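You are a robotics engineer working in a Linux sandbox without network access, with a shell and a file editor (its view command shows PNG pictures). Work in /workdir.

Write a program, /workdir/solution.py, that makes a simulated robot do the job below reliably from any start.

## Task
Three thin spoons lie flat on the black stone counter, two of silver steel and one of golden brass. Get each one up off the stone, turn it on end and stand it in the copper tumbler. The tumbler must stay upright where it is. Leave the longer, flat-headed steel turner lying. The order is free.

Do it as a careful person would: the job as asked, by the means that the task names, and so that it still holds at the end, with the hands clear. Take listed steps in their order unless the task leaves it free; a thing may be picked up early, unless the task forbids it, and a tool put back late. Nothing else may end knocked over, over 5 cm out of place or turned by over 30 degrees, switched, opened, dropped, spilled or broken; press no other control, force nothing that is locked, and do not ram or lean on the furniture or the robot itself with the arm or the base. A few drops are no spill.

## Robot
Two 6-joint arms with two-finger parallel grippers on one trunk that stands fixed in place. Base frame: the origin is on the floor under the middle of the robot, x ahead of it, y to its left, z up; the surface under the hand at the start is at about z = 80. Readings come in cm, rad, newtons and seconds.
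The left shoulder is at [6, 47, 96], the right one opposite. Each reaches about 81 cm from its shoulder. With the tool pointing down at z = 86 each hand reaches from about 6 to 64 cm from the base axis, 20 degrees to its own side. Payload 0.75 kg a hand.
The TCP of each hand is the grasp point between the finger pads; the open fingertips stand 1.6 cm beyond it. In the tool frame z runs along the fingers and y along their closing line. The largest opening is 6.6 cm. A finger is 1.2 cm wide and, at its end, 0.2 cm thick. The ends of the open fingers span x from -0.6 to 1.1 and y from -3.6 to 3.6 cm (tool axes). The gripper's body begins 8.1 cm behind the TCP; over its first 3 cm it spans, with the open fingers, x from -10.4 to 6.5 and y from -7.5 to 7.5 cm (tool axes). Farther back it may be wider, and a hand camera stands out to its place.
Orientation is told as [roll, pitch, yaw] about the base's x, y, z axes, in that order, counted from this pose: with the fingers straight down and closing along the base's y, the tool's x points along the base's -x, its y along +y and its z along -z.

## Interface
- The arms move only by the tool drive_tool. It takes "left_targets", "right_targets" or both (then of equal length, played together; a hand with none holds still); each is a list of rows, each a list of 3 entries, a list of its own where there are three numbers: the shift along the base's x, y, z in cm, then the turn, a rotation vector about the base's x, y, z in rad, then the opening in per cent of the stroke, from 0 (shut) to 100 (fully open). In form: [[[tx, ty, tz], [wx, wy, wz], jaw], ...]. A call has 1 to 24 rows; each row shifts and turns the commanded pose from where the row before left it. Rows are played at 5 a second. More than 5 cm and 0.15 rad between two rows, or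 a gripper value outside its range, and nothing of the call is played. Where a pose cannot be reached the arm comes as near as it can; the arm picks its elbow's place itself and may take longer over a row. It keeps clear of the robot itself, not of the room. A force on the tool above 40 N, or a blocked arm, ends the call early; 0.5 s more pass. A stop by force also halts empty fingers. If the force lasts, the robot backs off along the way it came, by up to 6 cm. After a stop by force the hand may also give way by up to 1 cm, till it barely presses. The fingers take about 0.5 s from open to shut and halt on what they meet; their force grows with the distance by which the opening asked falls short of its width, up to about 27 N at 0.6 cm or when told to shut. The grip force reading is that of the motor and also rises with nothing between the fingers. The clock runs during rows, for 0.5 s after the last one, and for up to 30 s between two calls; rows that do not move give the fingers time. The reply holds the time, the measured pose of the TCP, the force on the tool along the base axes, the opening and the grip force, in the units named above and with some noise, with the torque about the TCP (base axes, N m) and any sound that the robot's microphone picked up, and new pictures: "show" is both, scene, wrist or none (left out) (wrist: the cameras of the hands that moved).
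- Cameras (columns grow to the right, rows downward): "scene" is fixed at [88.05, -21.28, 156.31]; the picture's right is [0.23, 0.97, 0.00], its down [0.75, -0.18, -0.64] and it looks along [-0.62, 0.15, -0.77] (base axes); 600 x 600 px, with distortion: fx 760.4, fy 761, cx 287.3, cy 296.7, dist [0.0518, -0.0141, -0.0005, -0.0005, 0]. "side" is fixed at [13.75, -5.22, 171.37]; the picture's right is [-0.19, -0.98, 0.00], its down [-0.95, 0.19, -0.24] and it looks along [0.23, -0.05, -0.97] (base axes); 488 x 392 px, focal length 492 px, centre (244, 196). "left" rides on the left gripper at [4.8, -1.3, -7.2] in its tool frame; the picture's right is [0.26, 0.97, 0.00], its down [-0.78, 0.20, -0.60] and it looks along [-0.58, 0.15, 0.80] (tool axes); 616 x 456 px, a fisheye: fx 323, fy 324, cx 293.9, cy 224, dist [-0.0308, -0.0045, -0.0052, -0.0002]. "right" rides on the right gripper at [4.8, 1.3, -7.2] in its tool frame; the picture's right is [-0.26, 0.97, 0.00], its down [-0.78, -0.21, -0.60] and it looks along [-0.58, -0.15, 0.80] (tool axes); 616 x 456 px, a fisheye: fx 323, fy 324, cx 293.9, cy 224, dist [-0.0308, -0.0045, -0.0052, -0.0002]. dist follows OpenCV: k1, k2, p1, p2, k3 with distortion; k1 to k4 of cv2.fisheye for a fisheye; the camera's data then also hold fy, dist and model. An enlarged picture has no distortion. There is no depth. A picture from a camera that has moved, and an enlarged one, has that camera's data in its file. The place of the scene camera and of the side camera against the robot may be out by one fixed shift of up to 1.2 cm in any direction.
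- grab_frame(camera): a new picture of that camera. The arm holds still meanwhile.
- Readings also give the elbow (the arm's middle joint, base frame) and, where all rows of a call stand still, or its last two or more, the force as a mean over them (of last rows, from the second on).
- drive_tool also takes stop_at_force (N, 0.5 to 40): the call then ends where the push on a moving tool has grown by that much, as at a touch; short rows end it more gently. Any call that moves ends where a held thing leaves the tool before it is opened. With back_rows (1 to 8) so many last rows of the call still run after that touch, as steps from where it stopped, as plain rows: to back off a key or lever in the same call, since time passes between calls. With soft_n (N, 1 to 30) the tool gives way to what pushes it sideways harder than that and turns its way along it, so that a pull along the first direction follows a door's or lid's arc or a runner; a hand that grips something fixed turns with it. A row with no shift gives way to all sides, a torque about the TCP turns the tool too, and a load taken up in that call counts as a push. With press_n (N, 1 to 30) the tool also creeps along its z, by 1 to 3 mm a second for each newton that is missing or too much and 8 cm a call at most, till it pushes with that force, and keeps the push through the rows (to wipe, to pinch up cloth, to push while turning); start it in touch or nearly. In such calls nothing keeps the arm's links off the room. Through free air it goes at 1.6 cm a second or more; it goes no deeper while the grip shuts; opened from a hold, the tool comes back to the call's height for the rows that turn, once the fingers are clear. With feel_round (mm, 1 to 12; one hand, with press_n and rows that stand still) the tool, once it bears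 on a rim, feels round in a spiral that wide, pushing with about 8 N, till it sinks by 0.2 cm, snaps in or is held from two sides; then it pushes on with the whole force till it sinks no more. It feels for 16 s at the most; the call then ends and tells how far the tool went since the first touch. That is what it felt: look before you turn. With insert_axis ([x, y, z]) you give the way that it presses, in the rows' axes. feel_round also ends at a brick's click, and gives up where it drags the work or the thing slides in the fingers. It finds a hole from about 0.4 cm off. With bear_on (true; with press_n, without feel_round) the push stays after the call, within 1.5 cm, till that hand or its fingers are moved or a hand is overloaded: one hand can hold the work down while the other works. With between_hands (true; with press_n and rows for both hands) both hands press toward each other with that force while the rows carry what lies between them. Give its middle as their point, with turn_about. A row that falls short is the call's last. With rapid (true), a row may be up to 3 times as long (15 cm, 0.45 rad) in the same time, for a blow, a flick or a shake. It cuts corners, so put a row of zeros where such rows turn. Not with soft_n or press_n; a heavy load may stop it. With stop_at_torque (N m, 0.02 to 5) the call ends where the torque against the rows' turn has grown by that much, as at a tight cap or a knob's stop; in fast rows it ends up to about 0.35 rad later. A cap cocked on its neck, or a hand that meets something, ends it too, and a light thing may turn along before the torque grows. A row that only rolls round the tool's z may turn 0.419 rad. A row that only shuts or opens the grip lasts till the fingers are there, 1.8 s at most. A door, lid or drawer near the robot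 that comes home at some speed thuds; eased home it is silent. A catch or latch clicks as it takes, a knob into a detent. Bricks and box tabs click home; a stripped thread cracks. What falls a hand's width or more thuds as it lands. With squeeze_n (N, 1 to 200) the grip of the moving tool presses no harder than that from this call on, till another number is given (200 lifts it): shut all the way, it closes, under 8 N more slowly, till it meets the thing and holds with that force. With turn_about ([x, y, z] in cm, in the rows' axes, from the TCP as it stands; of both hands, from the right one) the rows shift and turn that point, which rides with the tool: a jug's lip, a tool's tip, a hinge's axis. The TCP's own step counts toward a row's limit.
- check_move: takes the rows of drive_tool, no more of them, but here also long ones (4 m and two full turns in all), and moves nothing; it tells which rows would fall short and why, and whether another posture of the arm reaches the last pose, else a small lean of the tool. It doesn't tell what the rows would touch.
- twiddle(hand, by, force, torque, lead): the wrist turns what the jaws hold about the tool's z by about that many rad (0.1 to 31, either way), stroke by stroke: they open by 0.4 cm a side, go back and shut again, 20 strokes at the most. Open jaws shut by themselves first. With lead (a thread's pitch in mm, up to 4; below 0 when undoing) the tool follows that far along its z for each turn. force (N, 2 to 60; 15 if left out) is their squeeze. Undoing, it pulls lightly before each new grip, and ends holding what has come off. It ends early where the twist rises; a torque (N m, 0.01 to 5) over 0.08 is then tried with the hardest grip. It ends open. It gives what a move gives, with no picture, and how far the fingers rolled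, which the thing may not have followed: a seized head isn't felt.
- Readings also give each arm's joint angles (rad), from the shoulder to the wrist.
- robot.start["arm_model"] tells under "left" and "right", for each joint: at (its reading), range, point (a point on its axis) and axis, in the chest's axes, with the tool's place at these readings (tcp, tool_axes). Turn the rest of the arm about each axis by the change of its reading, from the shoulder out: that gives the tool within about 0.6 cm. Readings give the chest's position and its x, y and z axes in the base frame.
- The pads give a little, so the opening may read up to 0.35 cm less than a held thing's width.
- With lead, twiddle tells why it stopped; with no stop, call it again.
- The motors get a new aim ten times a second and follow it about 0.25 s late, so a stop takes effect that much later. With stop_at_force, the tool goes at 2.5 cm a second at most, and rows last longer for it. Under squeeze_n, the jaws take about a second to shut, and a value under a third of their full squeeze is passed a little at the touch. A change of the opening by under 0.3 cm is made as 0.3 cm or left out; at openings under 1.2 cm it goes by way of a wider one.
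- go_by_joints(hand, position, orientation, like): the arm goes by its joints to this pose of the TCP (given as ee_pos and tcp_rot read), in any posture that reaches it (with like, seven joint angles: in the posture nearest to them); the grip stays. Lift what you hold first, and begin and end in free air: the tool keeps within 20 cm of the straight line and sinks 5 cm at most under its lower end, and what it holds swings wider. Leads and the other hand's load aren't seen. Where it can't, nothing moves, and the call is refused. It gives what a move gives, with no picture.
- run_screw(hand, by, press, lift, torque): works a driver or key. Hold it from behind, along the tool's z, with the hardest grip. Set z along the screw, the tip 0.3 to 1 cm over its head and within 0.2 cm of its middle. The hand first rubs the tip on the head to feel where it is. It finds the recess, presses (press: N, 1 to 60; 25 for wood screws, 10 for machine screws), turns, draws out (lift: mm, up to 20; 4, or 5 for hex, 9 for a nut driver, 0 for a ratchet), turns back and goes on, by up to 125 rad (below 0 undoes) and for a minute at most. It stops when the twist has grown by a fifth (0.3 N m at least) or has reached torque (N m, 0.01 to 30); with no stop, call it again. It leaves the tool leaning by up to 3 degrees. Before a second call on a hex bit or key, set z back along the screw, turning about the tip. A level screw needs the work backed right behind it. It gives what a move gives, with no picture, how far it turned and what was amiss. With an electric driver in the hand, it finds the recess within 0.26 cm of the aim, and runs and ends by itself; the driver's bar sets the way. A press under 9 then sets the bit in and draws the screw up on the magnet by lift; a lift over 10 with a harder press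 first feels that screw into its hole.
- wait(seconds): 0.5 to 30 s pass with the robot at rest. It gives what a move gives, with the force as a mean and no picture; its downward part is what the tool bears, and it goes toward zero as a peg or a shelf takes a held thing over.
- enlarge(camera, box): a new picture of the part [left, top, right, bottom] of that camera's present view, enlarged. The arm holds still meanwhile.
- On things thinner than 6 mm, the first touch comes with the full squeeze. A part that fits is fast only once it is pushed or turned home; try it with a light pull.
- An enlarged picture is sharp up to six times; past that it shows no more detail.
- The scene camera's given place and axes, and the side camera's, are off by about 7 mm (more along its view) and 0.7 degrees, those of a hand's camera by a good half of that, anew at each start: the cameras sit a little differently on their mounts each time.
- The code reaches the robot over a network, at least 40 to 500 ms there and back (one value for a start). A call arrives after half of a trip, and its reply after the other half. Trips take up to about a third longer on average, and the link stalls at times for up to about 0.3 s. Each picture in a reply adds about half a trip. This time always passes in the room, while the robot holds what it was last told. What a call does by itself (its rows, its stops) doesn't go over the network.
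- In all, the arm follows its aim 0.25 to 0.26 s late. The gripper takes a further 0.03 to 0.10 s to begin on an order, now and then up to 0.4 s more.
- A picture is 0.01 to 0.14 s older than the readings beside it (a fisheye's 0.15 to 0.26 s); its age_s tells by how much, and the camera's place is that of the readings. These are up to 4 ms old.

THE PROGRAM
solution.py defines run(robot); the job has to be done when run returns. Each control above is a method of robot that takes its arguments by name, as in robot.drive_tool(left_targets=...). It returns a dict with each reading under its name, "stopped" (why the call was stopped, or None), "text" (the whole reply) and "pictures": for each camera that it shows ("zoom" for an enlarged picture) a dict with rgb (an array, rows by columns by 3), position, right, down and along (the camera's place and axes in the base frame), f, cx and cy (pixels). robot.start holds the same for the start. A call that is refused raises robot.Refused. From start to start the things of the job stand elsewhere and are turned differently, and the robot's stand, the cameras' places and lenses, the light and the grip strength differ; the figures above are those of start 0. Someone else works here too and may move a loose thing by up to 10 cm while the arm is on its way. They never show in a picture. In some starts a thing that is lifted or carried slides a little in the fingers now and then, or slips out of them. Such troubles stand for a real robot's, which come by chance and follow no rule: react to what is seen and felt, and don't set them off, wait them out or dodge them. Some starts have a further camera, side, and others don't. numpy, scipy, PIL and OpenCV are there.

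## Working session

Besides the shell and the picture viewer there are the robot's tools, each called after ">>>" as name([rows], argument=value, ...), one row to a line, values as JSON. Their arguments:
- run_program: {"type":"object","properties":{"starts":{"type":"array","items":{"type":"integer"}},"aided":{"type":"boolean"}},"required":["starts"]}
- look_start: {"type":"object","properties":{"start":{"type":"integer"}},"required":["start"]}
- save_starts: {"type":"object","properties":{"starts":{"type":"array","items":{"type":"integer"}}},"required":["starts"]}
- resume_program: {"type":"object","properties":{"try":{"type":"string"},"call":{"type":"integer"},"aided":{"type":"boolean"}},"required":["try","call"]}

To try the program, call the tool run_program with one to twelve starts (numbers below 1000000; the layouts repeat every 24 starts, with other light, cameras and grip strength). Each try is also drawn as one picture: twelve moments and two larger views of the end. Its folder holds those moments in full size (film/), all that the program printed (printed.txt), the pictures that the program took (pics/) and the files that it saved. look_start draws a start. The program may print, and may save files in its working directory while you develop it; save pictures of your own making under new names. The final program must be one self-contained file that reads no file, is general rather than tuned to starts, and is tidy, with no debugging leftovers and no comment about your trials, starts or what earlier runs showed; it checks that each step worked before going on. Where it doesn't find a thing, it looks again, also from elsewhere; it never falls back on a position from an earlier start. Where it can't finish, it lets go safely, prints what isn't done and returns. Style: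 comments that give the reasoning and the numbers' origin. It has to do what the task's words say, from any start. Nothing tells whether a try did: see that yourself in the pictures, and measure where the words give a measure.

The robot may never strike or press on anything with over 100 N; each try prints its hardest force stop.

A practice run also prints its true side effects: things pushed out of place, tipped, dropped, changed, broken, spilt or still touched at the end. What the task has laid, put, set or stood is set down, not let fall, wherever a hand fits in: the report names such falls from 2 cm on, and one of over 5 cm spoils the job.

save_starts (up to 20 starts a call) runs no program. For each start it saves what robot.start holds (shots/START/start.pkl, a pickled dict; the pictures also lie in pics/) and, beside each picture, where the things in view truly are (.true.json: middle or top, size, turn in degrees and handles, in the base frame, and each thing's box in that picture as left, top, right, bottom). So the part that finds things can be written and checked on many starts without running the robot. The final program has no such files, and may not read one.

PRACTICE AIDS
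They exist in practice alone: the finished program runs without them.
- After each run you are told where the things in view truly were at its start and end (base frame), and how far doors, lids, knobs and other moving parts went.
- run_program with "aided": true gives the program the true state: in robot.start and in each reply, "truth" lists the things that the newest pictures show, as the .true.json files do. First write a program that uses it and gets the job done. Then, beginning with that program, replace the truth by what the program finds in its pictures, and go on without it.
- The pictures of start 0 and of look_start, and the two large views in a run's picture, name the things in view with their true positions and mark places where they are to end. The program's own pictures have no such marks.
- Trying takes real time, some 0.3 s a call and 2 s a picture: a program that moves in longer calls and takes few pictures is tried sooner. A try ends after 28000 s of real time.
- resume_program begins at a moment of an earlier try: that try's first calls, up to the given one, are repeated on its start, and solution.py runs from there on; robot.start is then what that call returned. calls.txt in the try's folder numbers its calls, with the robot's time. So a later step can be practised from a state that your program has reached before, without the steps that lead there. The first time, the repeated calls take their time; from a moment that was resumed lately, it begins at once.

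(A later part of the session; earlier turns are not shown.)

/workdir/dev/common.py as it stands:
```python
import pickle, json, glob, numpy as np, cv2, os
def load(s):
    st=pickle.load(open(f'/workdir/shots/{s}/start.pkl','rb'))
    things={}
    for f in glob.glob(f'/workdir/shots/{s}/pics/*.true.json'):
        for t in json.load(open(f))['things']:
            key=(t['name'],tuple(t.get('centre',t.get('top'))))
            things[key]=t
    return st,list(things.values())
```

View /workdir/dev/scene0.png

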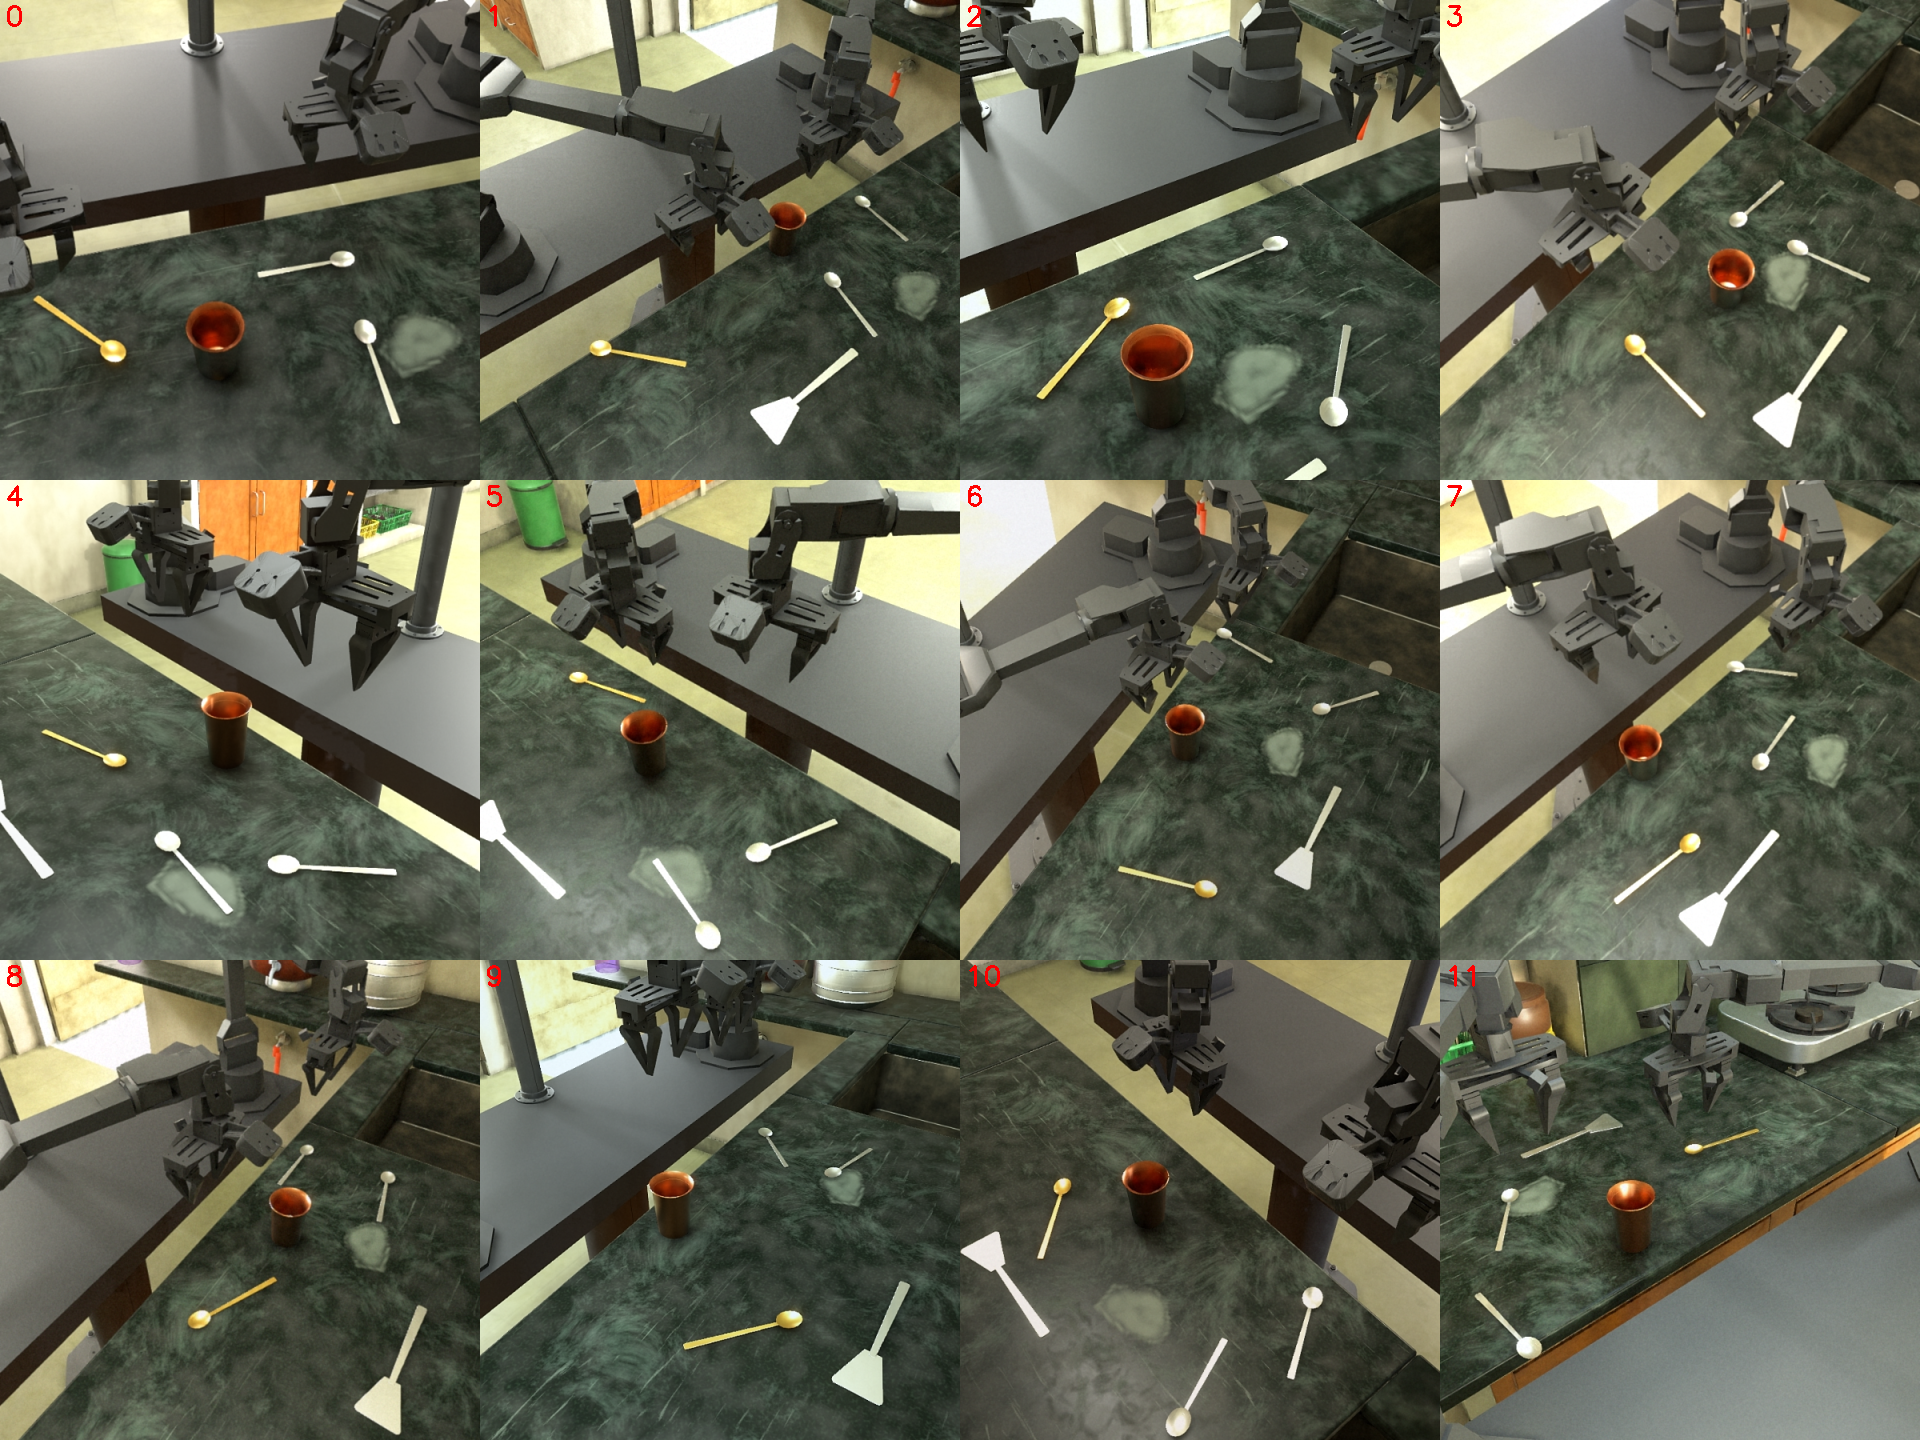

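View /workdir/dev/scene1.png

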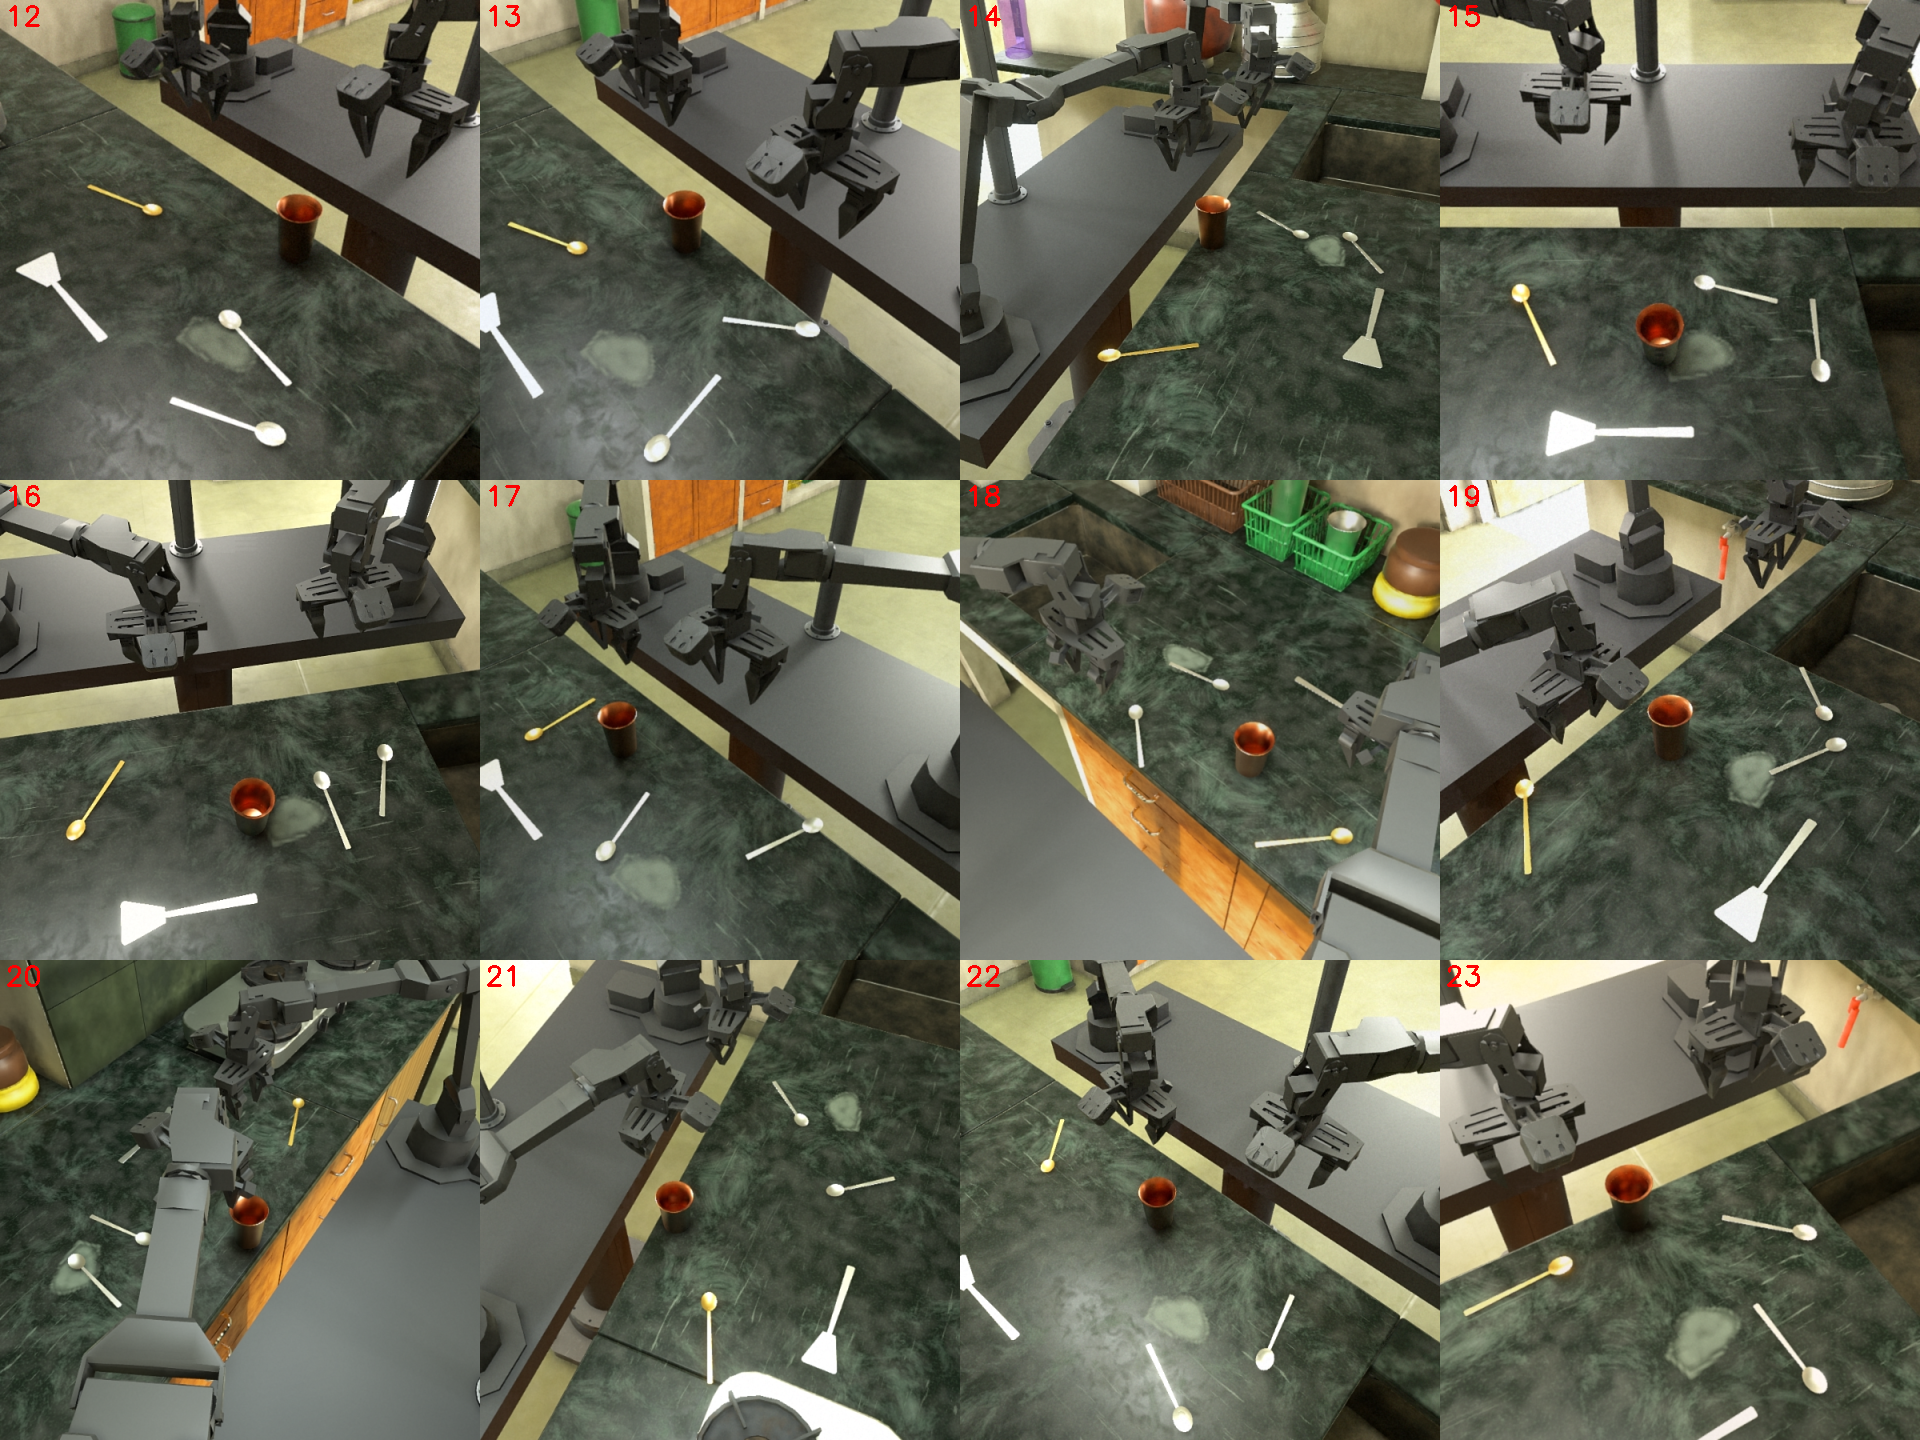

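```bash
cd /workdir; python3 - <<'E'
import sys; sys.path.insert(0,'dev')
from common import *
ims=[]
for s in range(0,20):
    st,th=load(s)
    im=cv2.resize(st['pictures']['side']['rgb'],(390,314),interpolation=cv2.INTER_AREA)[:,:,::-1].copy()
    cv2.putText(im,str(s),(5,25),0,0.9,(0,0,255),2)
    ims.append(im)
cv2.imwrite(f'dev/side.png',np.vstack([np.hstack(ims[i*5:i*5+5]) for i in range(4)]))
for s in range(0,40,3):
    st,th=load(s)
    for c in ['scene','side','left','right']:
        p=st['pictures'][c]
        print(s,c,p['rgb'].shape,p['position'],p['f'],p.get('fy'),p['cx'],p['cy'],p.get('dist'),p.get('model'))
E
```

```text
0 scene (600, 600, 3) [ 88.05 -21.28 156.31] 760.4 761.0 287.3 296.7 [ 0.0518 -0.0141 -0.0005 -0.0005  0.    ] radial
0 side (392, 488, 3) [ 13.75  -5.22 171.37] 492.4 None 244.0 196.0 None None
0 left (456, 616, 3) [ 30.14   4.5  108.37] 323.0 324.0 293.9 224.0 [-0.0308 -0.0045 -0.0052 -0.0002] fisheye
0 right (456, 616, 3) [ 38.81 -32.31 108.8 ] 323.0 324.0 293.9 224.0 [-0.0308 -0.0045 -0.0052 -0.0002] fisheye
3 scene (600, 600, 3) [ 63.65 -29.09 158.14] 620.1 620.6 287.3 296.7 [ 0.0518 -0.0141 -0.0005 -0.0005  0.    ] radial
3 side (392, 488, 3) [ 46.07  32.34 167.84] 449.2 None 244.0 196.0 None None
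3 left (456, 616, 3) [ 30.22  21.59 108.45] 323.0 324.0 293.9 224.0 [-0.0308 -0.0045 -0.0052 -0.0002] fisheye
3 right (456, 616, 3) [ 29.52  -7.71 108.66] 323.0 324.0 293.9 224.0 [-0.0308 -0.0045 -0.0052 -0.0002] fisheye
6 scene (600, 600, 3) [ 74.92 -66.   184.98] 817.1 817.7 287.3 296.7 [ 0.0518 -0.0141 -0.0005 -0.0005  0.    ] radial
6 side (392, 488, 3) [ 62.53  15.2  174.92] 414.2 None 244.0 196.0 None None
6 left (456, 616, 3) [ 31.27  19.84 108.96] 323.0 324.0 293.9 224.0 [-0.0308 -0.0045 -0.0052 -0.0002] fisheye
6 right (456, 616, 3) [ 29.93  -5.66 110.88] 323.0 324.0 293.9 224.0 [-0.0308 -0.0045 -0.0052 -0.0002] fisheye
9 scene (600, 600, 3) [ 73.55 -71.02 139.89] 642.4 642.9 287.3 296.7 [ 0.0518 -0.0141 -0.0005 -0.0005  0.    ] radial
9 side (392, 488, 3) [ 43.34 -29.95 180.47] 370.1 None 244.0 196.0 None None
9 left (456, 616, 3) [ 23.45   5.54 113.05] 323.0 324.0 293.9 224.0 [-0.0308 -0.0045 -0.0052 -0.0002] fisheye
9 right (456, 616, 3) [ 26.66 -15.02 117.85] 323.0 324.0 293.9 224.0 [-0.0308 -0.0045 -0.0052 -0.0002] fisheye
12 scene (600, 600, 3) [ 88.01  47.4  141.89] 667.0 667.5 287.3 296.7 [ 0.0518 -0.0141 -0.0005 -0.0005  0.    ] radial
12 side (392, 488, 3) [ 43.45  20.12 176.75] 402.1 None 244.0 196.0 None None
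12 left (456, 616, 3) [ 27.04  14.16 110.07] 323.0 324.0 293.9 224.0 [-0.0308 -0.0045 -0.0052 -0.0002] fisheye
12 right (456, 616, 3) [ 33.24 -16.03 106.31] 323.0 324.0 293.9 224.0 [-0.0308 -0.0045 -0.0052 -0.0002] fisheye
15 scene (600, 600, 3) [ 87.13   6.41 159.15] 629.1 629.5 287.3 296.7 [ 0.0518 -0.0141 -0.0005 -0.0005  0.    ] radial
15 side (392, 488, 3) [ 32.15 -12.62 211.17] 538.5 None 244.0 196.0 None None
15 left (456, 616, 3) [ 33.02  26.96 113.95] 323.0 324.0 293.9 224.0 [-0.0308 -0.0045 -0.0052 -0.0002] fisheye
15 right (456, 616, 3) [ 23.11  -6.39 114.16] 323.0 324.0 293.9 224.0 [-0.0308 -0.0045 -0.0052 -0.0002] fisheye
18 scene (600, 600, 3) [ -0.58 -38.42 161.69] 599.6 600.1 287.3 296.7 [ 0.0518 -0.0141 -0.0005 -0.0005  0.    ] radial
18 side (392, 488, 3) [ 44.34  -1.14 174.96] 410.0 None 244.0 196.0 None None
18 left (456, 616, 3) [ 23.26   6.38 112.03] 323.0 324.0 293.9 224.0 [-0.0308 -0.0045 -0.0052 -0.0002] fisheye
18 right (456, 616, 3) [ 39.26 -33.57 110.1 ] 323.0 324.0 293.9 224.0 [-0.0308 -0.0045 -0.0052 -0.0002] fisheye
21 scene (600, 600, 3) [ 61.4  -68.7  192.39] 805.0 805.6 287.3 296.7 [ 0.0518 -0.0141 -0.0005 -0.0005  0.    ] radial
21 side (392, 488, 3) [ 68.88   9.6  175.95] 388.0 None 244.0 196.0 None None
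21 left (456, 616, 3) [ 25.74  16.73 114.57] 323.0 324.0 293.9 224.0 [-0.0308 -0.0045 -0.0052 -0.0002] fisheye
21 right (456, 616, 3) [ 22.74  -7.67 114.3 ] 323.0 324.0 293.9 224.0 [-0.0308 -0.0045 -0.0052 -0.0002] fisheye
24 scene (600, 600, 3) [ 82.14  16.65 154.17] 653.9 654.4 287.3 296.7 [ 0.0518 -0.0141 -0.0005 -0.0005  0.    ] radial
24 side (392, 488, 3) [ 39.7  -19.61 175.11] 434.7 None 244.0 196.0 None None
24 left (456, 616, 3) [ 29.79   6.46 109.12] 323.0 324.0 293.9 224.0 [-0.0308 -0.0045 -0.0052 -0.0002] fisheye
24 right (456, 616, 3) [ 30.5  -21.04 112.39] 323.0 324.0 293.9 224.0 [-0.0308 -0.0045 -0.0052 -0.0002] fisheye
27 scene (600, 600, 3) [ 67.62 -30.7  155.38] 613.0 613.4 287.3 296.7 [ 0.0518 -0.0141 -0.0005 -0.0005  0.    ] radial
27 side (392, 488, 3) [ 31.45   4.42 206.93] 538.5 None 244.0 196.0 None None
27 left (456, 616, 3) [ 33.56  27.58 113.77] 323.0 324.0 293.9 224.0 [-0.0308 -0.0045 -0.0052 -0.0002] fisheye
27 right (456, 616, 3) [ 23.89  -2.94 112.15] 323.0 324.0 293.9 224.0 [-0.0308 -0.0045 -0.0052 -0.0002] fisheye
30 scene (600, 600, 3) [ 48.55 -65.53 143.19] 669.5 670.0 287.3 296.7 [ 0.0518 -0.0141 -0.0005 -0.0005  0.    ] radial
30 side (392, 488, 3) [ 60.37  19.11 211.61] 538.5 None 244.0 196.0 None None
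30 left (456, 616, 3) [ 26.27  15.79 117.02] 323.0 324.0 293.9 224.0 [-0.0308 -0.0045 -0.0052 -0.0002] fisheye
30 right (456, 616, 3) [ 23.74  -3.7  114.52] 323.0 324.0 293.9 224.0 [-0.0308 -0.0045 -0.0052 -0.0002] fisheye
33 scene (600, 600, 3) [ 71.87 -40.28 167.78] 551.6 552.0 287.3 296.7 [ 0.0518 -0.0141 -0.0005 -0.0005  0.    ] radial
33 side (392, 488, 3) [ -1.85  26.01 209.59] 538.5 None 244.0 196.0 None None
33 left (456, 616, 3) [ 29.11   9.02 110.95] 323.0 324.0 293.9 224.0 [-0.0308 -0.0045 -0.0052 -0.0002] fisheye
33 right (456, 616, 3) [ 25.88 -16.37 114.14] 323.0 324.0 293.9 224.0 [-0.0308 -0.0045 -0.0052 -0.0002] fisheye
36 scene (600, 600, 3) [ 75.15 -39.33 164.65] 581.1 581.5 287.3 296.7 [ 0.0518 -0.0141 -0.0005 -0.0005  0.    ] radial
36 side (392, 488, 3) [ 26.38  -4.85 179.38] 396.7 None 244.0 196.0 None None
36 left (456, 616, 3) [ 28.05  12.21 111.36] 323.0 324.0 293.9 224.0 [-0.0308 -0.0045 -0.0052 -0.0002] fisheye
36 right (456, 616, 3) [ 27.95 -11.95 109.58] 323.0 324.0 293.9 224.0 [-0.0308 -0.0045 -0.0052 -0.0002] fisheye
39 scene (600, 600, 3) [ 89.     5.68 157.59] 627.2 627.7 287.3 296.7 [ 0.0518 -0.0141 -0.0005 -0.0005  0.    ] radial
39 side (392, 488, 3) [ 66.62 -28.41 203.4 ] 538.5 None 244.0 196.0 None None
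39 left (456, 616, 3) [ 26.09  16.13 114.66] 323.0 324.0 293.9 224.0 [-0.0308 -0.0045 -0.0052 -0.0002] fisheye
39 right (456, 616, 3) [ 29.39  -7.46 106.16] 323.0 324.0 293.9 224.0 [-0.0308 -0.0045 -0.0052 -0.0002] fisheye
```

View /workdir/dev/side.png

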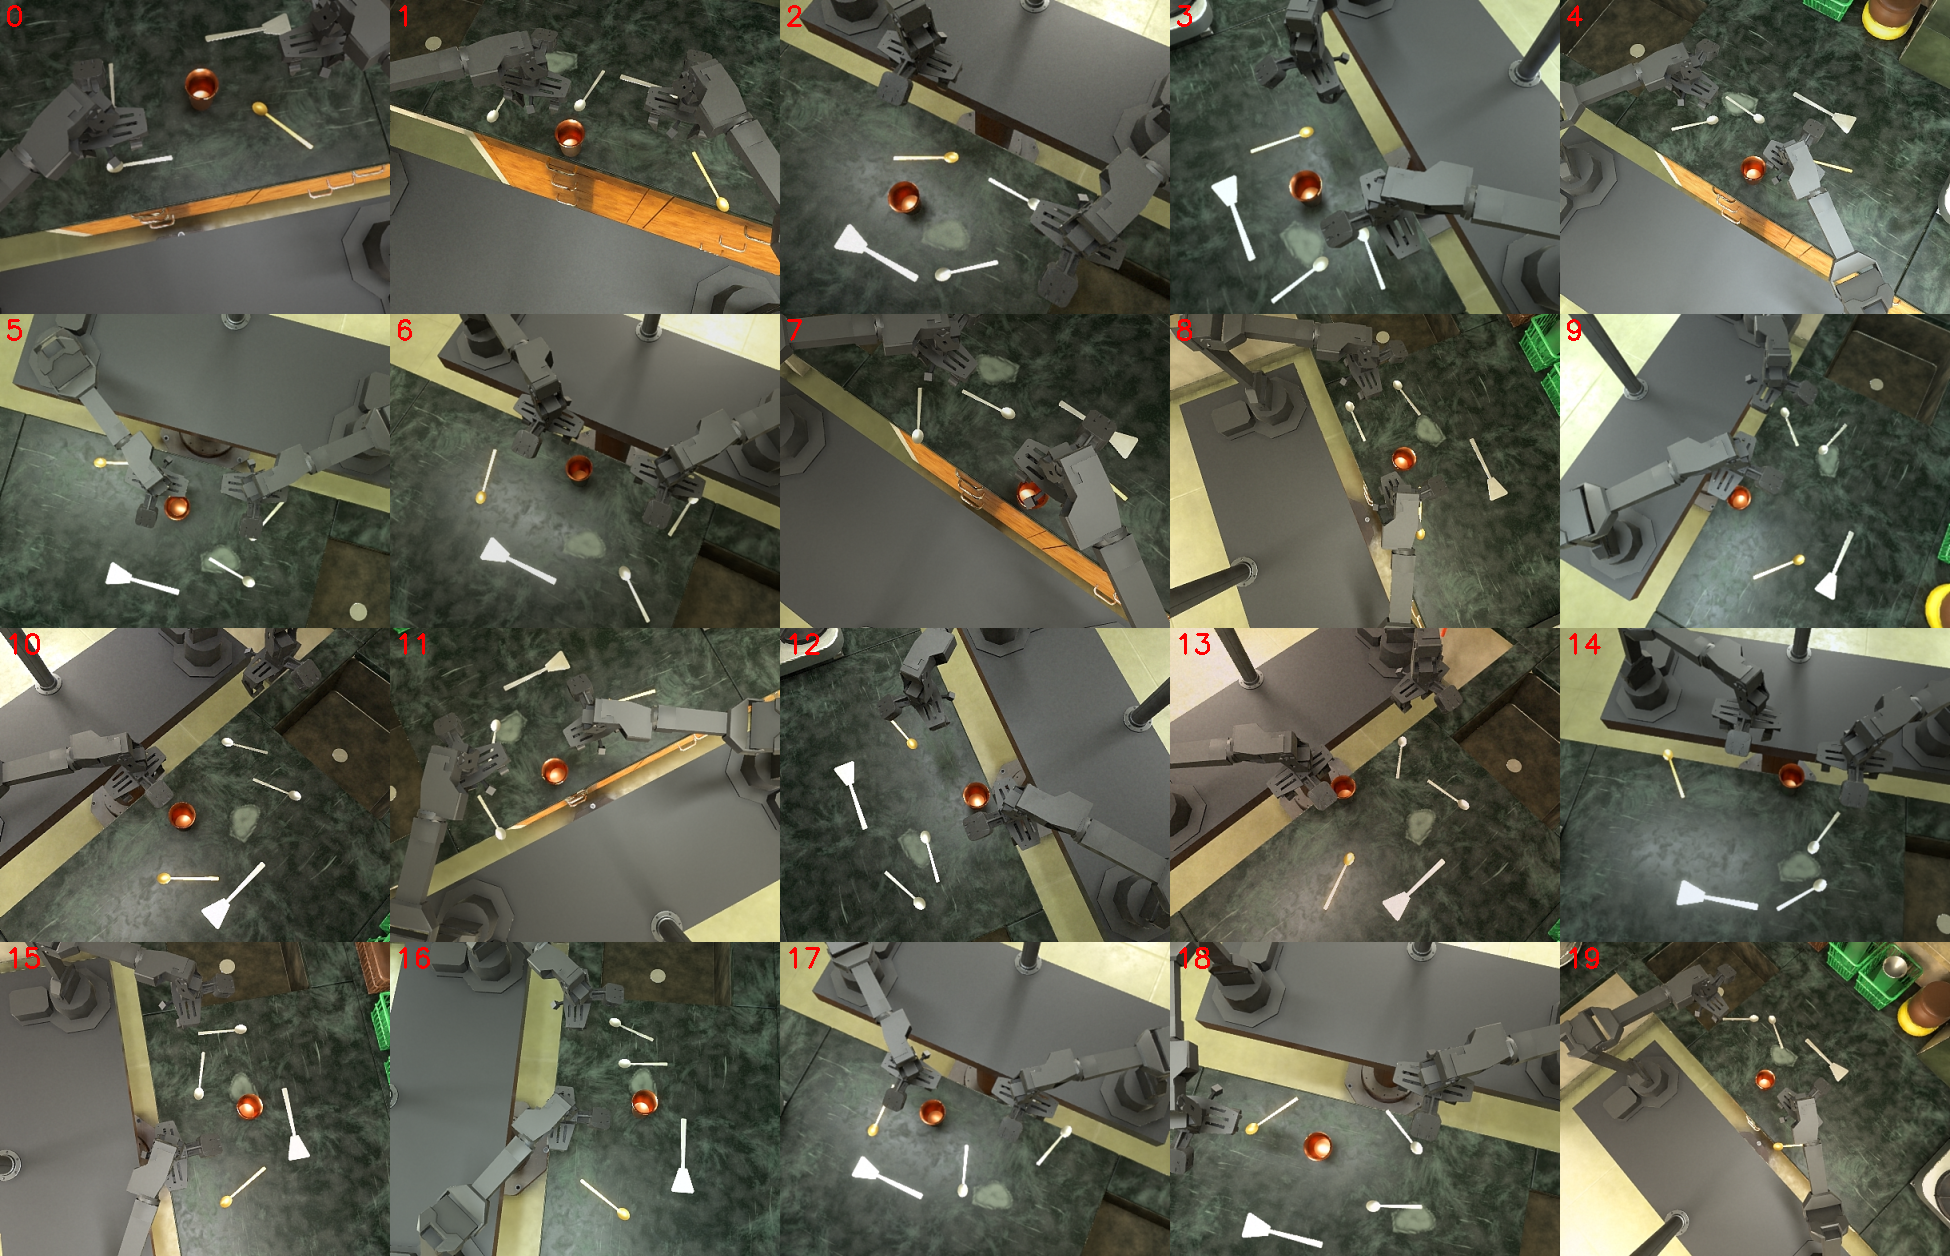

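```bash
cd /workdir; cat > dev/kin.py <<'E'
import numpy as np
from scipy.spatial.transform import Rotation as Rot
DOWN=np.diag([-1.,1.,-1.])
def rot(v): return Rot.from_rotvec(v).as_matrix()
def rotvec(R): return Rot.from_matrix(R).as_rotvec()
def axis_rot(a,t):
    K=np.array([[0,-a[2],a[1]],[a[2],0,-a[0]],[-a[1],a[0],0]])
    return np.eye(3)+np.sin(t)*K+(1-np.cos(t))*K@K
class Chain:
    def __init__(s,start,hand):
        m=start['arm_model'][hand]
        C=np.array(start['chest axes']).T; o=np.array(start['chest position'])
        s.idx=[i for i,a in enumerate(m['axis']) if np.linalg.norm(a)>.5]
        s.at=np.array(m['at'])[s.idx]
        s.axis=[C@np.array(m['axis'][i])/np.linalg.norm(m['axis'][i]) for i in s.idx]
        s.point=[o+C@np.array(m['point'][i]) for i in s.idx]
        s.range=np.array(m['range'])[s.idx]
        s.tcp=o+C@np.array(m['tcp'])
        U,_,V=np.linalg.svd(C@np.array(m['tool_axes']).T); s.R=U@V
    def fk(s,q,full=False):
        R=np.eye(3); t=np.zeros(3); ax=[];pt=[]
        for a,p,d in zip(s.axis,s.point,q-s.at):
            ax.append(R@a); pt.append(R@p+t)
            Rj=axis_rot(a,d); t=t+R@(p-Rj@p); R=R@Rj
        if full: return R@s.tcp+t,R@s.R,np.array(ax),np.array(pt)
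        return R@s.tcp+t,R@s.R
E
python3 - <<'E'
import sys; sys.path.insert(0,'dev')
from common import *; from kin import *
np.set_printoptions(precision=3,suppress=True)
for s in [0,5]:
  st,th=load(s)
  for h in ['left','right']:
    c=Chain(st,h)
    p,R,ax,pt=c.fk(np.zeros(6),True)
    print(h,p,R,ax,pt,sep='\n')
    e=st[h+'_tcp_rot']; print(Rot.from_euler('xyz',e).as_matrix()@DOWN-c.R)
    pic=st['pictures'][h]; Rt=Rot.from_euler('xyz',e).as_matrix()@DOWN
    print(Rt.T@(pic['position']-st[h+'_ee_pos']), Rt.T@pic['right'],Rt.T@pic['down'],Rt.T@pic['along'])
E
```

```text
left
[ 11.972  47.017 175.987]
[[ 1.     0.001 -0.001]
 [-0.001  1.     0.   ]
 [ 0.001 -0.     1.   ]]
[[ 0.  0. -1.]
 [ 0.  1.  0.]
 [ 0.  1. -0.]
 [ 0. -0. -1.]
 [ 0.  1. -0.]
 [ 0. -0. -1.]]
[[  6.029  47.019  91.21 ]
 [  6.029  47.019  96.01 ]
 [ 11.979  47.019 126.008]
 [ 11.982  47.019 146.014]
 [ 11.977  47.022 156.014]
 [ 11.985  47.019 166.496]]
[[-0.    -0.     0.   ]
 [-0.     0.    -0.001]
 [-0.    -0.001 -0.   ]]
[ 4.802 -1.313 -7.223] [0.257 0.966 0.   ] [-0.775  0.206 -0.597] [-0.577  0.153  0.802]
right
[ 11.951 -46.979 175.981]
[[ 1.    -0.    -0.001]
 [ 0.     1.     0.   ]
 [ 0.001 -0.     1.   ]]
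[[ 0.  0.  1.]
 [ 0.  1.  0.]
 [ 0.  1.  0.]
 [-0.  0.  1.]
 [ 0.  1.  0.]
 [-0. -0.  1.]]
[[  6.011 -46.981  91.2  ]
 [  6.011 -46.981  96.01 ]
 [ 11.961 -46.985 126.007]
 [ 11.953 -46.979 146.007]
 [ 11.958 -46.986 156.01 ]
 [ 11.959 -46.986 166.481]]
[[ 0.     0.001 -0.   ]
 [ 0.001 -0.    -0.001]
 [ 0.    -0.001  0.   ]]
[ 4.858  1.296 -7.232] [-0.255  0.967 -0.   ] [-0.776 -0.204 -0.597] [-0.577 -0.152  0.802]
left
[ 11.958  47.002 175.964]
[[ 1.     0.001 -0.001]
 [-0.001  1.    -0.   ]
 [ 0.001  0.     1.   ]]
[[ 0.  0. -1.]
 [ 0.  1.  0.]
 [ 0.  1.  0.]
 [-0. -0. -1.]
 [ 0.  1.  0.]
 [-0.  0. -1.]]
[[  6.     47.     91.2  ]
 [  6.     47.     96.   ]
 [ 11.962  47.    125.999]
 [ 11.958  47.    145.992]
 [ 11.966  46.997 155.993]
 [ 11.966  47.002 166.464]]
[[-0.     0.     0.001]
 [ 0.    -0.     0.001]
 [-0.001  0.001  0.   ]]
[ 4.825 -1.3   -7.228] [0.255 0.967 0.001] [-0.776  0.205 -0.596] [-0.577  0.151  0.803]
right
[ 11.949 -47.005 175.973]
[[ 1.    -0.001 -0.001]
 [ 0.001  1.    -0.   ]
 [ 0.001  0.     1.   ]]
[[ 0.  0.  1.]
 [ 0.  1.  0.]
 [ 0.  1.  0.]
 [ 0. -0.  1.]
 [ 0.  1.  0.]
 [ 0. -0.  1.]]
[[  6.    -47.     91.19 ]
 [  6.    -47.     96.   ]
 [ 11.951 -47.002 126.   ]
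 [ 11.953 -47.    145.999]
 [ 11.959 -47.003 156.001]
 [ 11.955 -47.006 166.472]]
[[-0. -0.  0.]
 [-0. -0. -0.]
 [-0. -0.  0.]]
[ 4.818  1.333 -7.243] [-0.257  0.966 -0.   ] [-0.775 -0.207 -0.597] [-0.577 -0.153  0.802]
```

```bash
cd /workdir; cat >> dev/kin.py <<'E'
def Rz(t): return axis_rot((0,0,1),t)
def Ry(t): return axis_rot((0,1,0),t)
def wrap(a): return (a+np.pi)%(2*np.pi)-np.pi
class Arm(Chain):
    def __init__(s,start,hand):
        super().__init__(start,hand)
        p,R,ax,pt=s.fk(np.zeros(6),True)
        s.sign=np.sign(ax[0][2]); s.S=pt[1]; up=pt[2]-pt[1]
        s.l1=np.linalg.norm(up); s.a1=np.arctan2(up[0],up[2]); s.l2=np.linalg.norm(pt[4]-pt[2]); s.l3=np.linalg.norm(p-pt[4])
    def ik(s,p,R):
        W=p-s.l3*R[:,2]-s.S
        yaw=np.arctan2(W[1],W[0]); r=np.hypot(W[0],W[1]); d=np.linalg.norm(W)
        c=(d*d-s.l1**2-s.l2**2)/(2*s.l1*s.l2)
        if abs(c)>1: return []
        e=np.arccos(c)
        a=np.arctan2(r,W[2])-np.arctan2(s.l2*np.sin(e),s.l1+s.l2*np.cos(e))
        q2=a-s.a1; q3=e+s.a1
        M=(Rz(yaw)@Ry(q2+q3)).T@R
        out=[]
        for sg in (1,-1):
            q5=sg*np.arccos(np.clip(M[2,2],-1,1))
            q4=np.arctan2(sg*M[1,2],sg*M[0,2]); q6=np.arctan2(sg*M[2,1],-sg*M[2,0])
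            q=np.array([s.sign*yaw,q2,q3,s.sign*q4,q5,s.sign*q6])
            if np.all(q>s.range[:,0]) and np.all(q<s.range[:,1]): out.append(q)
        return out
def grasp_R(yaw,th):
    # camera side (+x) toward the handle's end, fingers leaning toward the bowl
    return Rz(yaw)@Ry(-th)@DOWN
E
python3 - <<'E'
import sys; sys.path.insert(0,'dev')
from common import *; from kin import *
np.set_printoptions(precision=2,suppress=True,linewidth=200)
st,th=load(0)
A={h:Arm(st,h) for h in ['left','right']}
print(grasp_R(0,0.5))
for s in range(24):
  st,th=load(s)
  tum=[t for t in th if t['name']=='copper tumbler'][0]
  for t in th:
    if 'spoon' not in t['name']: continue
    yaw=np.radians(t['yaw']); d=np.array([np.cos(yaw),np.sin(yaw),0]); L=t['size'][0]
    g=np.array(t['centre'])-d*(L/2-2); 
    line=f"{s} {t['name'][:5]} {t['centre'][:2]} {t['yaw']} dT={np.linalg.norm(g[:2]-tum['centre'][:2]):.0f} "
    for h in A:
        ok=[]
        for deg in [45,35,25,15,0,-15]:
            R=grasp_R(yaw,np.radians(deg))
            qs=[q for q in A[h].ik(g-1.6*R[:,2],R) if q[2]>0.45]
            if qs: ok.append(deg)
        line+=f' {h}:{ok}'
    print(line)
E
```

```text
[[-0.88  0.    0.48]
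 [ 0.    1.    0.  ]
 [-0.48  0.   -0.88]]
0 steel [36.3, 3.5] 88.0 dT=17  left:[0, -15] right:[45, 35, 25, 15, 0, -15]
0 brass [38.5, -31.6] 40.0 dT=27  left:[] right:[45, 35, 25, 15, 0, -15]
0 steel [55.4, 7.5] 175.0 dT=24  left:[] right:[]
1 steel [41.0, 25.1] 174.0 dT=26  left:[35, 25, 15, 0, -15] right:[]
1 brass [36.3, -34.9] -139.0 dT=34  left:[] right:[45, 35, 25, 15, 0, -15]
1 steel [51.8, 2.7] 168.0 dT=24  left:[] right:[]
2 steel [35.2, 20.4] 88.0 dT=22  left:[45, 35, 25, 15, 0, -15] right:[45, 35]
2 brass [37.7, -4.9] 118.0 dT=13  left:[] right:[45, 35, 25, 15, 0, -15]
2 steel [57.3, 18.5] -50.0 dT=25  left:[45, 35, 25, 15, 0, -15] right:[]
3 steel [39.4, 25.1] -95.0 dT=26  left:[45, 35, 25, 15, 0, -15] right:[]
3 brass [47.5, -12.5] 175.0 dT=20  left:[] right:[0, -15]
3 steel [56.7, 22.3] -169.0 dT=24  left:[-15] right:[]
4 steel [38.6, 28.3] -45.0 dT=29  left:[45, 35, 25, 15, 0, -15] right:[]
4 brass [49.0, -14.4] 106.0 dT=29  left:[] right:[45, 35, 25, 15, 0, -15]
4 steel [51.6, 17.4] -95.0 dT=27  left:[45, 35, 25, 15, 0, -15] right:[]
5 steel [37.1, 25.5] -26.0 dT=31  left:[45, 35, 25, 15, 0, -15] right:[]
5 brass [32.1, -21.4] -76.0 dT=17  left:[45, 35, 25] right:[45, 35, 25, 15, 0, -15]
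5 steel [54.8, 18.9] 75.0 dT=20  left:[0, -15] right:[]
6 steel [32.8, 32.2] 169.0 dT=31  left:[45, 35, 25, 15, 0, -15] right:[]
6 brass [46.3, -25.2] 15.0 dT=28  left:[] right:[45, 35, 25, 15, 0, -15]
6 steel [58.8, 27.8] -130.0 dT=41  left:[0, -15] right:[]
7 steel [30.5, 24.0] -146.0 dT=39  left:[45, 35, 25, 15, 0, -15] right:[]
7 brass [43.7, -22.9] 81.0 dT=23  left:[] right:[45, 35, 25, 15, 0, -15]
7 steel [43.3, 11.2] -83.0 dT=31  left:[45, 35, 25, 15, 0, -15] right:[]
8 steel [30.3, 32.7] 91.0 dT=17  left:[45, 35, 25, 15, 0, -15] right:[]
8 brass [38.2, -4.4] -115.0 dT=12  left:[45, 35, 25, 15, 0] right:[0, -15]
8 steel [50.4, 33.9] 103.0 dT=20  left:[45, 35, 25, 15, 0, -15] right:[]
9 steel [35.1, 14.8] 137.0 dT=30  left:[-15] right:[]
9 brass [53.3, -30.6] 49.0 dT=24  left:[] right:[45, 35, 25, 15, 0, -15]
9 steel [50.8, 18.2] -105.0 dT=46  left:[45, 35, 25, 15, 0, -15] right:[]
10 steel [40.8, 32.9] -149.0 dT=34  left:[45, 35, 25, 15, 0, -15] right:[]
10 brass [58.2, -8.5] -134.0 dT=18  left:[] right:[]
10 steel [57.2, 29.6] 23.0 dT=27  left:[45, 35, 25, 15, 0, -15] right:[]
11 steel [30.4, 31.8] -175.0 dT=24  left:[45, 35, 25, 15, 0, -15] right:[]
11 brass [44.2, -23.2] 79.0 dT=39  left:[] right:[45, 35, 25, 15, 0, -15]
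11 steel [50.3, 21.8] -35.0 dT=22  left:[45, 35, 25, 15, 0, -15] right:[]
12 steel [54.6, 14.1] -95.0 dT=25  left:[45, 35, 25, 15, 0, -15] right:[]
12 brass [49.8, -27.7] 108.0 dT=41  left:[] right:[45, 35, 25, 15, 0, -15]
12 steel [65.0, 19.6] 118.0 dT=33  left:[] right:[]
13 steel [36.6, 20.9] 130.0 dT=19  left:[35, 25, 15, 0, -15] right:[]
13 brass [54.0, -20.0] 114.0 dT=32  left:[] right:[45, 35, 25, 15, 0, -15]
13 steel [56.0, 23.7] 11.0 dT=29  left:[45, 35, 25, 15, 0, -15] right:[]
14 steel [40.9, 16.2] -29.0 dT=17  left:[45, 35, 25, 15, 0, -15] right:[]
14 brass [30.9, -32.3] -147.0 dT=33  left:[] right:[]
14 steel [60.0, 11.5] 128.0 dT=35  left:[] right:[]
15 steel [40.3, 17.5] -106.0 dT=22  left:[45, 35, 25, 15, 0, -15] right:[]
15 brass [46.9, -18.0] -150.0 dT=19  left:[] right:[-15]
15 steel [49.3, 30.4] -5.0 dT=28  left:[45, 35, 25, 15, 0, -15] right:[]
16 steel [53.0, 28.6] 158.0 dT=24  left:[] right:[]
16 brass [47.3, -24.6] -34.0 dT=28  left:[] right:[45, 35, 25, 15, 0, -15]
16 steel [57.2, 17.5] -176.0 dT=17  left:[-15] right:[]
17 steel [31.3, 30.8] 163.0 dT=35  left:[45, 35, 25, 15, 0, -15] right:[]
17 brass [42.8, -21.8] 3.0 dT=17  left:[] right:[45, 35, 25, 15, 0, -15]
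17 steel [49.1, 9.2] 20.0 dT=14  left:[45, 35, 25, 15, 0, -15] right:[45, 35, 25]
18 steel [34.8, 7.0] 51.0 dT=22  left:[45, 35, 25, 15, 0, -15] right:[45, 35, 25, 15, 0]
18 brass [39.2, -30.7] -41.0 dT=16  left:[] right:[45, 35, 25, 15, 0, -15]
18 steel [55.5, 9.3] -78.0 dT=30  left:[45, 35, 25, 15, 0] right:[]
19 steel [50.6, 44.5] -43.0 dT=33  left:[45, 35, 25, 15, 0, -15] right:[]
19 brass [30.8, -10.1] 141.0 dT=30  left:[] right:[45, 35, 25, 15, 0, -15]
19 steel [57.9, 29.3] 66.0 dT=19  left:[45, 35, 25, 15, 0, -15] right:[]
20 steel [47.5, 20.2] -9.0 dT=28  left:[45, 35, 25, 15, 0, -15] right:[]
20 brass [38.3, -40.3] -68.0 dT=31  left:[] right:[45, 35, 25, 15, 0, -15]
20 steel [52.0, 8.7] -172.0 dT=32  left:[-15] right:[]
21 steel [39.8, 32.3] -43.0 dT=44  left:[45, 35, 25, 15, 0, -15] right:[]
21 brass [44.9, -27.9] 113.0 dT=32  left:[] right:[45, 35, 25, 15, 0, -15]
21 steel [61.7, 16.0] -143.0 dT=46  left:[] right:[]
22 steel [42.5, 34.7] 13.0 dT=31  left:[45, 35, 25, 15, 0, -15] right:[]
22 brass [40.5, -31.2] 39.0 dT=38  left:[] right:[45, 35, 25, 15, 0, -15]
22 steel [62.5, 26.2] 69.0 dT=28  left:[] right:[]
23 steel [46.4, 29.2] 47.0 dT=17  left:[45, 35, 25, 15, 0, -15] right:[]
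23 brass [37.0, -10.4] 92.0 dT=27  left:[] right:[45, 35, 25, 15, 0, -15]
23 steel [64.6, 19.8] 2.0 dT=27  left:[45, 35, 25, 15, 0] right:[]
```

```bash
cd /workdir; cat > dev/explib.py <<'E'
import pickle
class Rec:
    """logs every reply"""
    def __init__(s,robot): s.r=robot; s.start=robot.start; s.Refused=robot.Refused; s.log=[('start',{},robot.start)]
    def __getattr__(s,n):
        f=getattr(s.r,n)
        def g(**k):
            o=f(**k); s.log.append((n,k,o)); return o
        return g
    def save(s): pickle.dump(s.log,open('log.pkl','wb'))
class Hand:
    def __init__(s,robot,name):
        s.r=robot; s.n=name; s.arm=Arm(robot.start,name); s.last=robot.start; s.jaw=100
    def upd(s,o): s.last=o; return o
    @property
    def p(s): return np.array(s.last[s.n+'_ee_pos'])
    @property
    def R(s): return Rot.from_euler('xyz',s.last[s.n+'_tcp_rot']).as_matrix()@DOWN
    @property
    def q(s): return np.array(s.last[s.n+'_joint angles'])[s.arm.idx]
    def rows(s,rows,**k):
        for i in range(0,len(rows),24):
            o=s.upd(s.r.drive_tool(**{s.n+'_targets':rows[i:i+24]},**(k if i+24>=len(rows) else {a:b for a,b in k.items() if a!='show'})))
            if o['stopped']: print('STOP',o['stopped']); break
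        return o
    def line(s,p,R=None,step=3,n=None,**k):
        d=np.array(p)-s.p; w=np.zeros(3) if R is None else rotvec(R@s.R.T)
        n=n or max(1,int(np.ceil(max(np.linalg.norm(d)/step,np.linalg.norm(w)/0.13))))
        return s.rows([[(d/n).tolist(),(w/n).tolist(),s.jaw]]*n,**k)
    def joints(s,q,**k):
        q0=s.q; n=2
        while True:
            P=[s.arm.fk(q0+(q-q0)*t) for t in np.linspace(0,1,n+1)]
            rows=[[(b[0]-a[0]).tolist(),rotvec(b[1]@a[1].T).tolist(),s.jaw] for a,b in zip(P,P[1:])]
            if max(np.linalg.norm(r[0]) for r in rows)<3.5 and max(np.linalg.norm(r[1]) for r in rows)<0.14: break
            n+=1
        return s.rows(rows,**k)
    def say(s,tag):
        o=s.last
        print(f"{tag:12s} t={o['time']:.1f} p={s.p} rot={o[s.n+'_tcp_rot']} F={o[s.n+'_force']} w={o[s.n+'_gripper_width']} g={o[s.n+'_finger_force']} q={s.q} stop={o['stopped']}")
        for t in o.get('truth') or []:
            if 'spoon' in t['name'] and (t['centre'][2]>80.3 or t['tilt']>0): print('      ',t)
E
cat > dev/exp1.py <<'E'
def run(robot):
    np.set_printoptions(precision=2,suppress=True,linewidth=200)
    r=Rec(robot)
    try: main(r)
    finally: r.save()
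def main(r):
    print(r.start.get('truth'))
    L,H=Hand(r,'left'),Hand(r,'right')
    L.line([25,40,105],show='none'); L.say('park')
    t=[t for t in r.start['truth'] if t['name']=='brass spoon'][0]
    yaw=np.radians(t['yaw']); d=np.array([np.cos(yaw),np.sin(yaw),0])
    g=np.array(t['centre'])-d*(t['size'][0]/2-2); g[2]=80
    R=grasp_R(yaw,np.radians(40))
    H.jaw=50
    tcp=g-1.6*R[:,2]
    q=min(H.arm.ik(tcp+[0,0,10],R),key=lambda q:np.abs(q-H.q).max())
    print('goal',tcp,q)
    o=H.joints(q,show='both'); H.say('above'); print(o['text']); print(o.keys())
    H.line(tcp+[0,0,10],R); H.say('above2')
    H.line(tcp+[0,0,4],R,show='both'); H.say('4cm')
    o=H.line(tcp+[0,0,-2],R,step=0.4,stop_at_force=6,show='both'); H.say('touch'); print(o['text'])
    H.upd(r.wait(seconds=0.5)); H.say('wait')
    H.jaw=0
    o=H.rows([[[0,0,0],[0,0,0],0]]*5,show='both'); H.say('shut'); print(o['text'])
    o=H.rows([[[0,0,0.5],[0,0,0],0]]*8,show='both'); H.say('lift')
    o=H.rows([[[0,0,2],[0,0,0],0]]*8,show='both'); H.say('lift')
    o=r.enlarge(camera='scene',box=[0,200,200,400]); print(o.keys(), o['text'],{k:v for k,v in o['pictures']['zoom'].items() if k!='rgb'},o['pictures']['zoom']['rgb'].shape)
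    o=r.grab_frame(camera='side'); print(o.keys(),o['text'])
    H.line(H.p,grasp_R(yaw,np.radians(-50)),show='both'); H.say('turned')
    o=r.enlarge(camera='right',box=[200,100,400,300]); print(o.keys(), o['text'],{k:v for k,v in o['pictures']['zoom'].items() if k!='rgb'},o['pictures']['zoom']['rgb'].shape)
E
cat dev/kin.py dev/explib.py dev/exp1.py > solution.py
```

```text
(no output)
```

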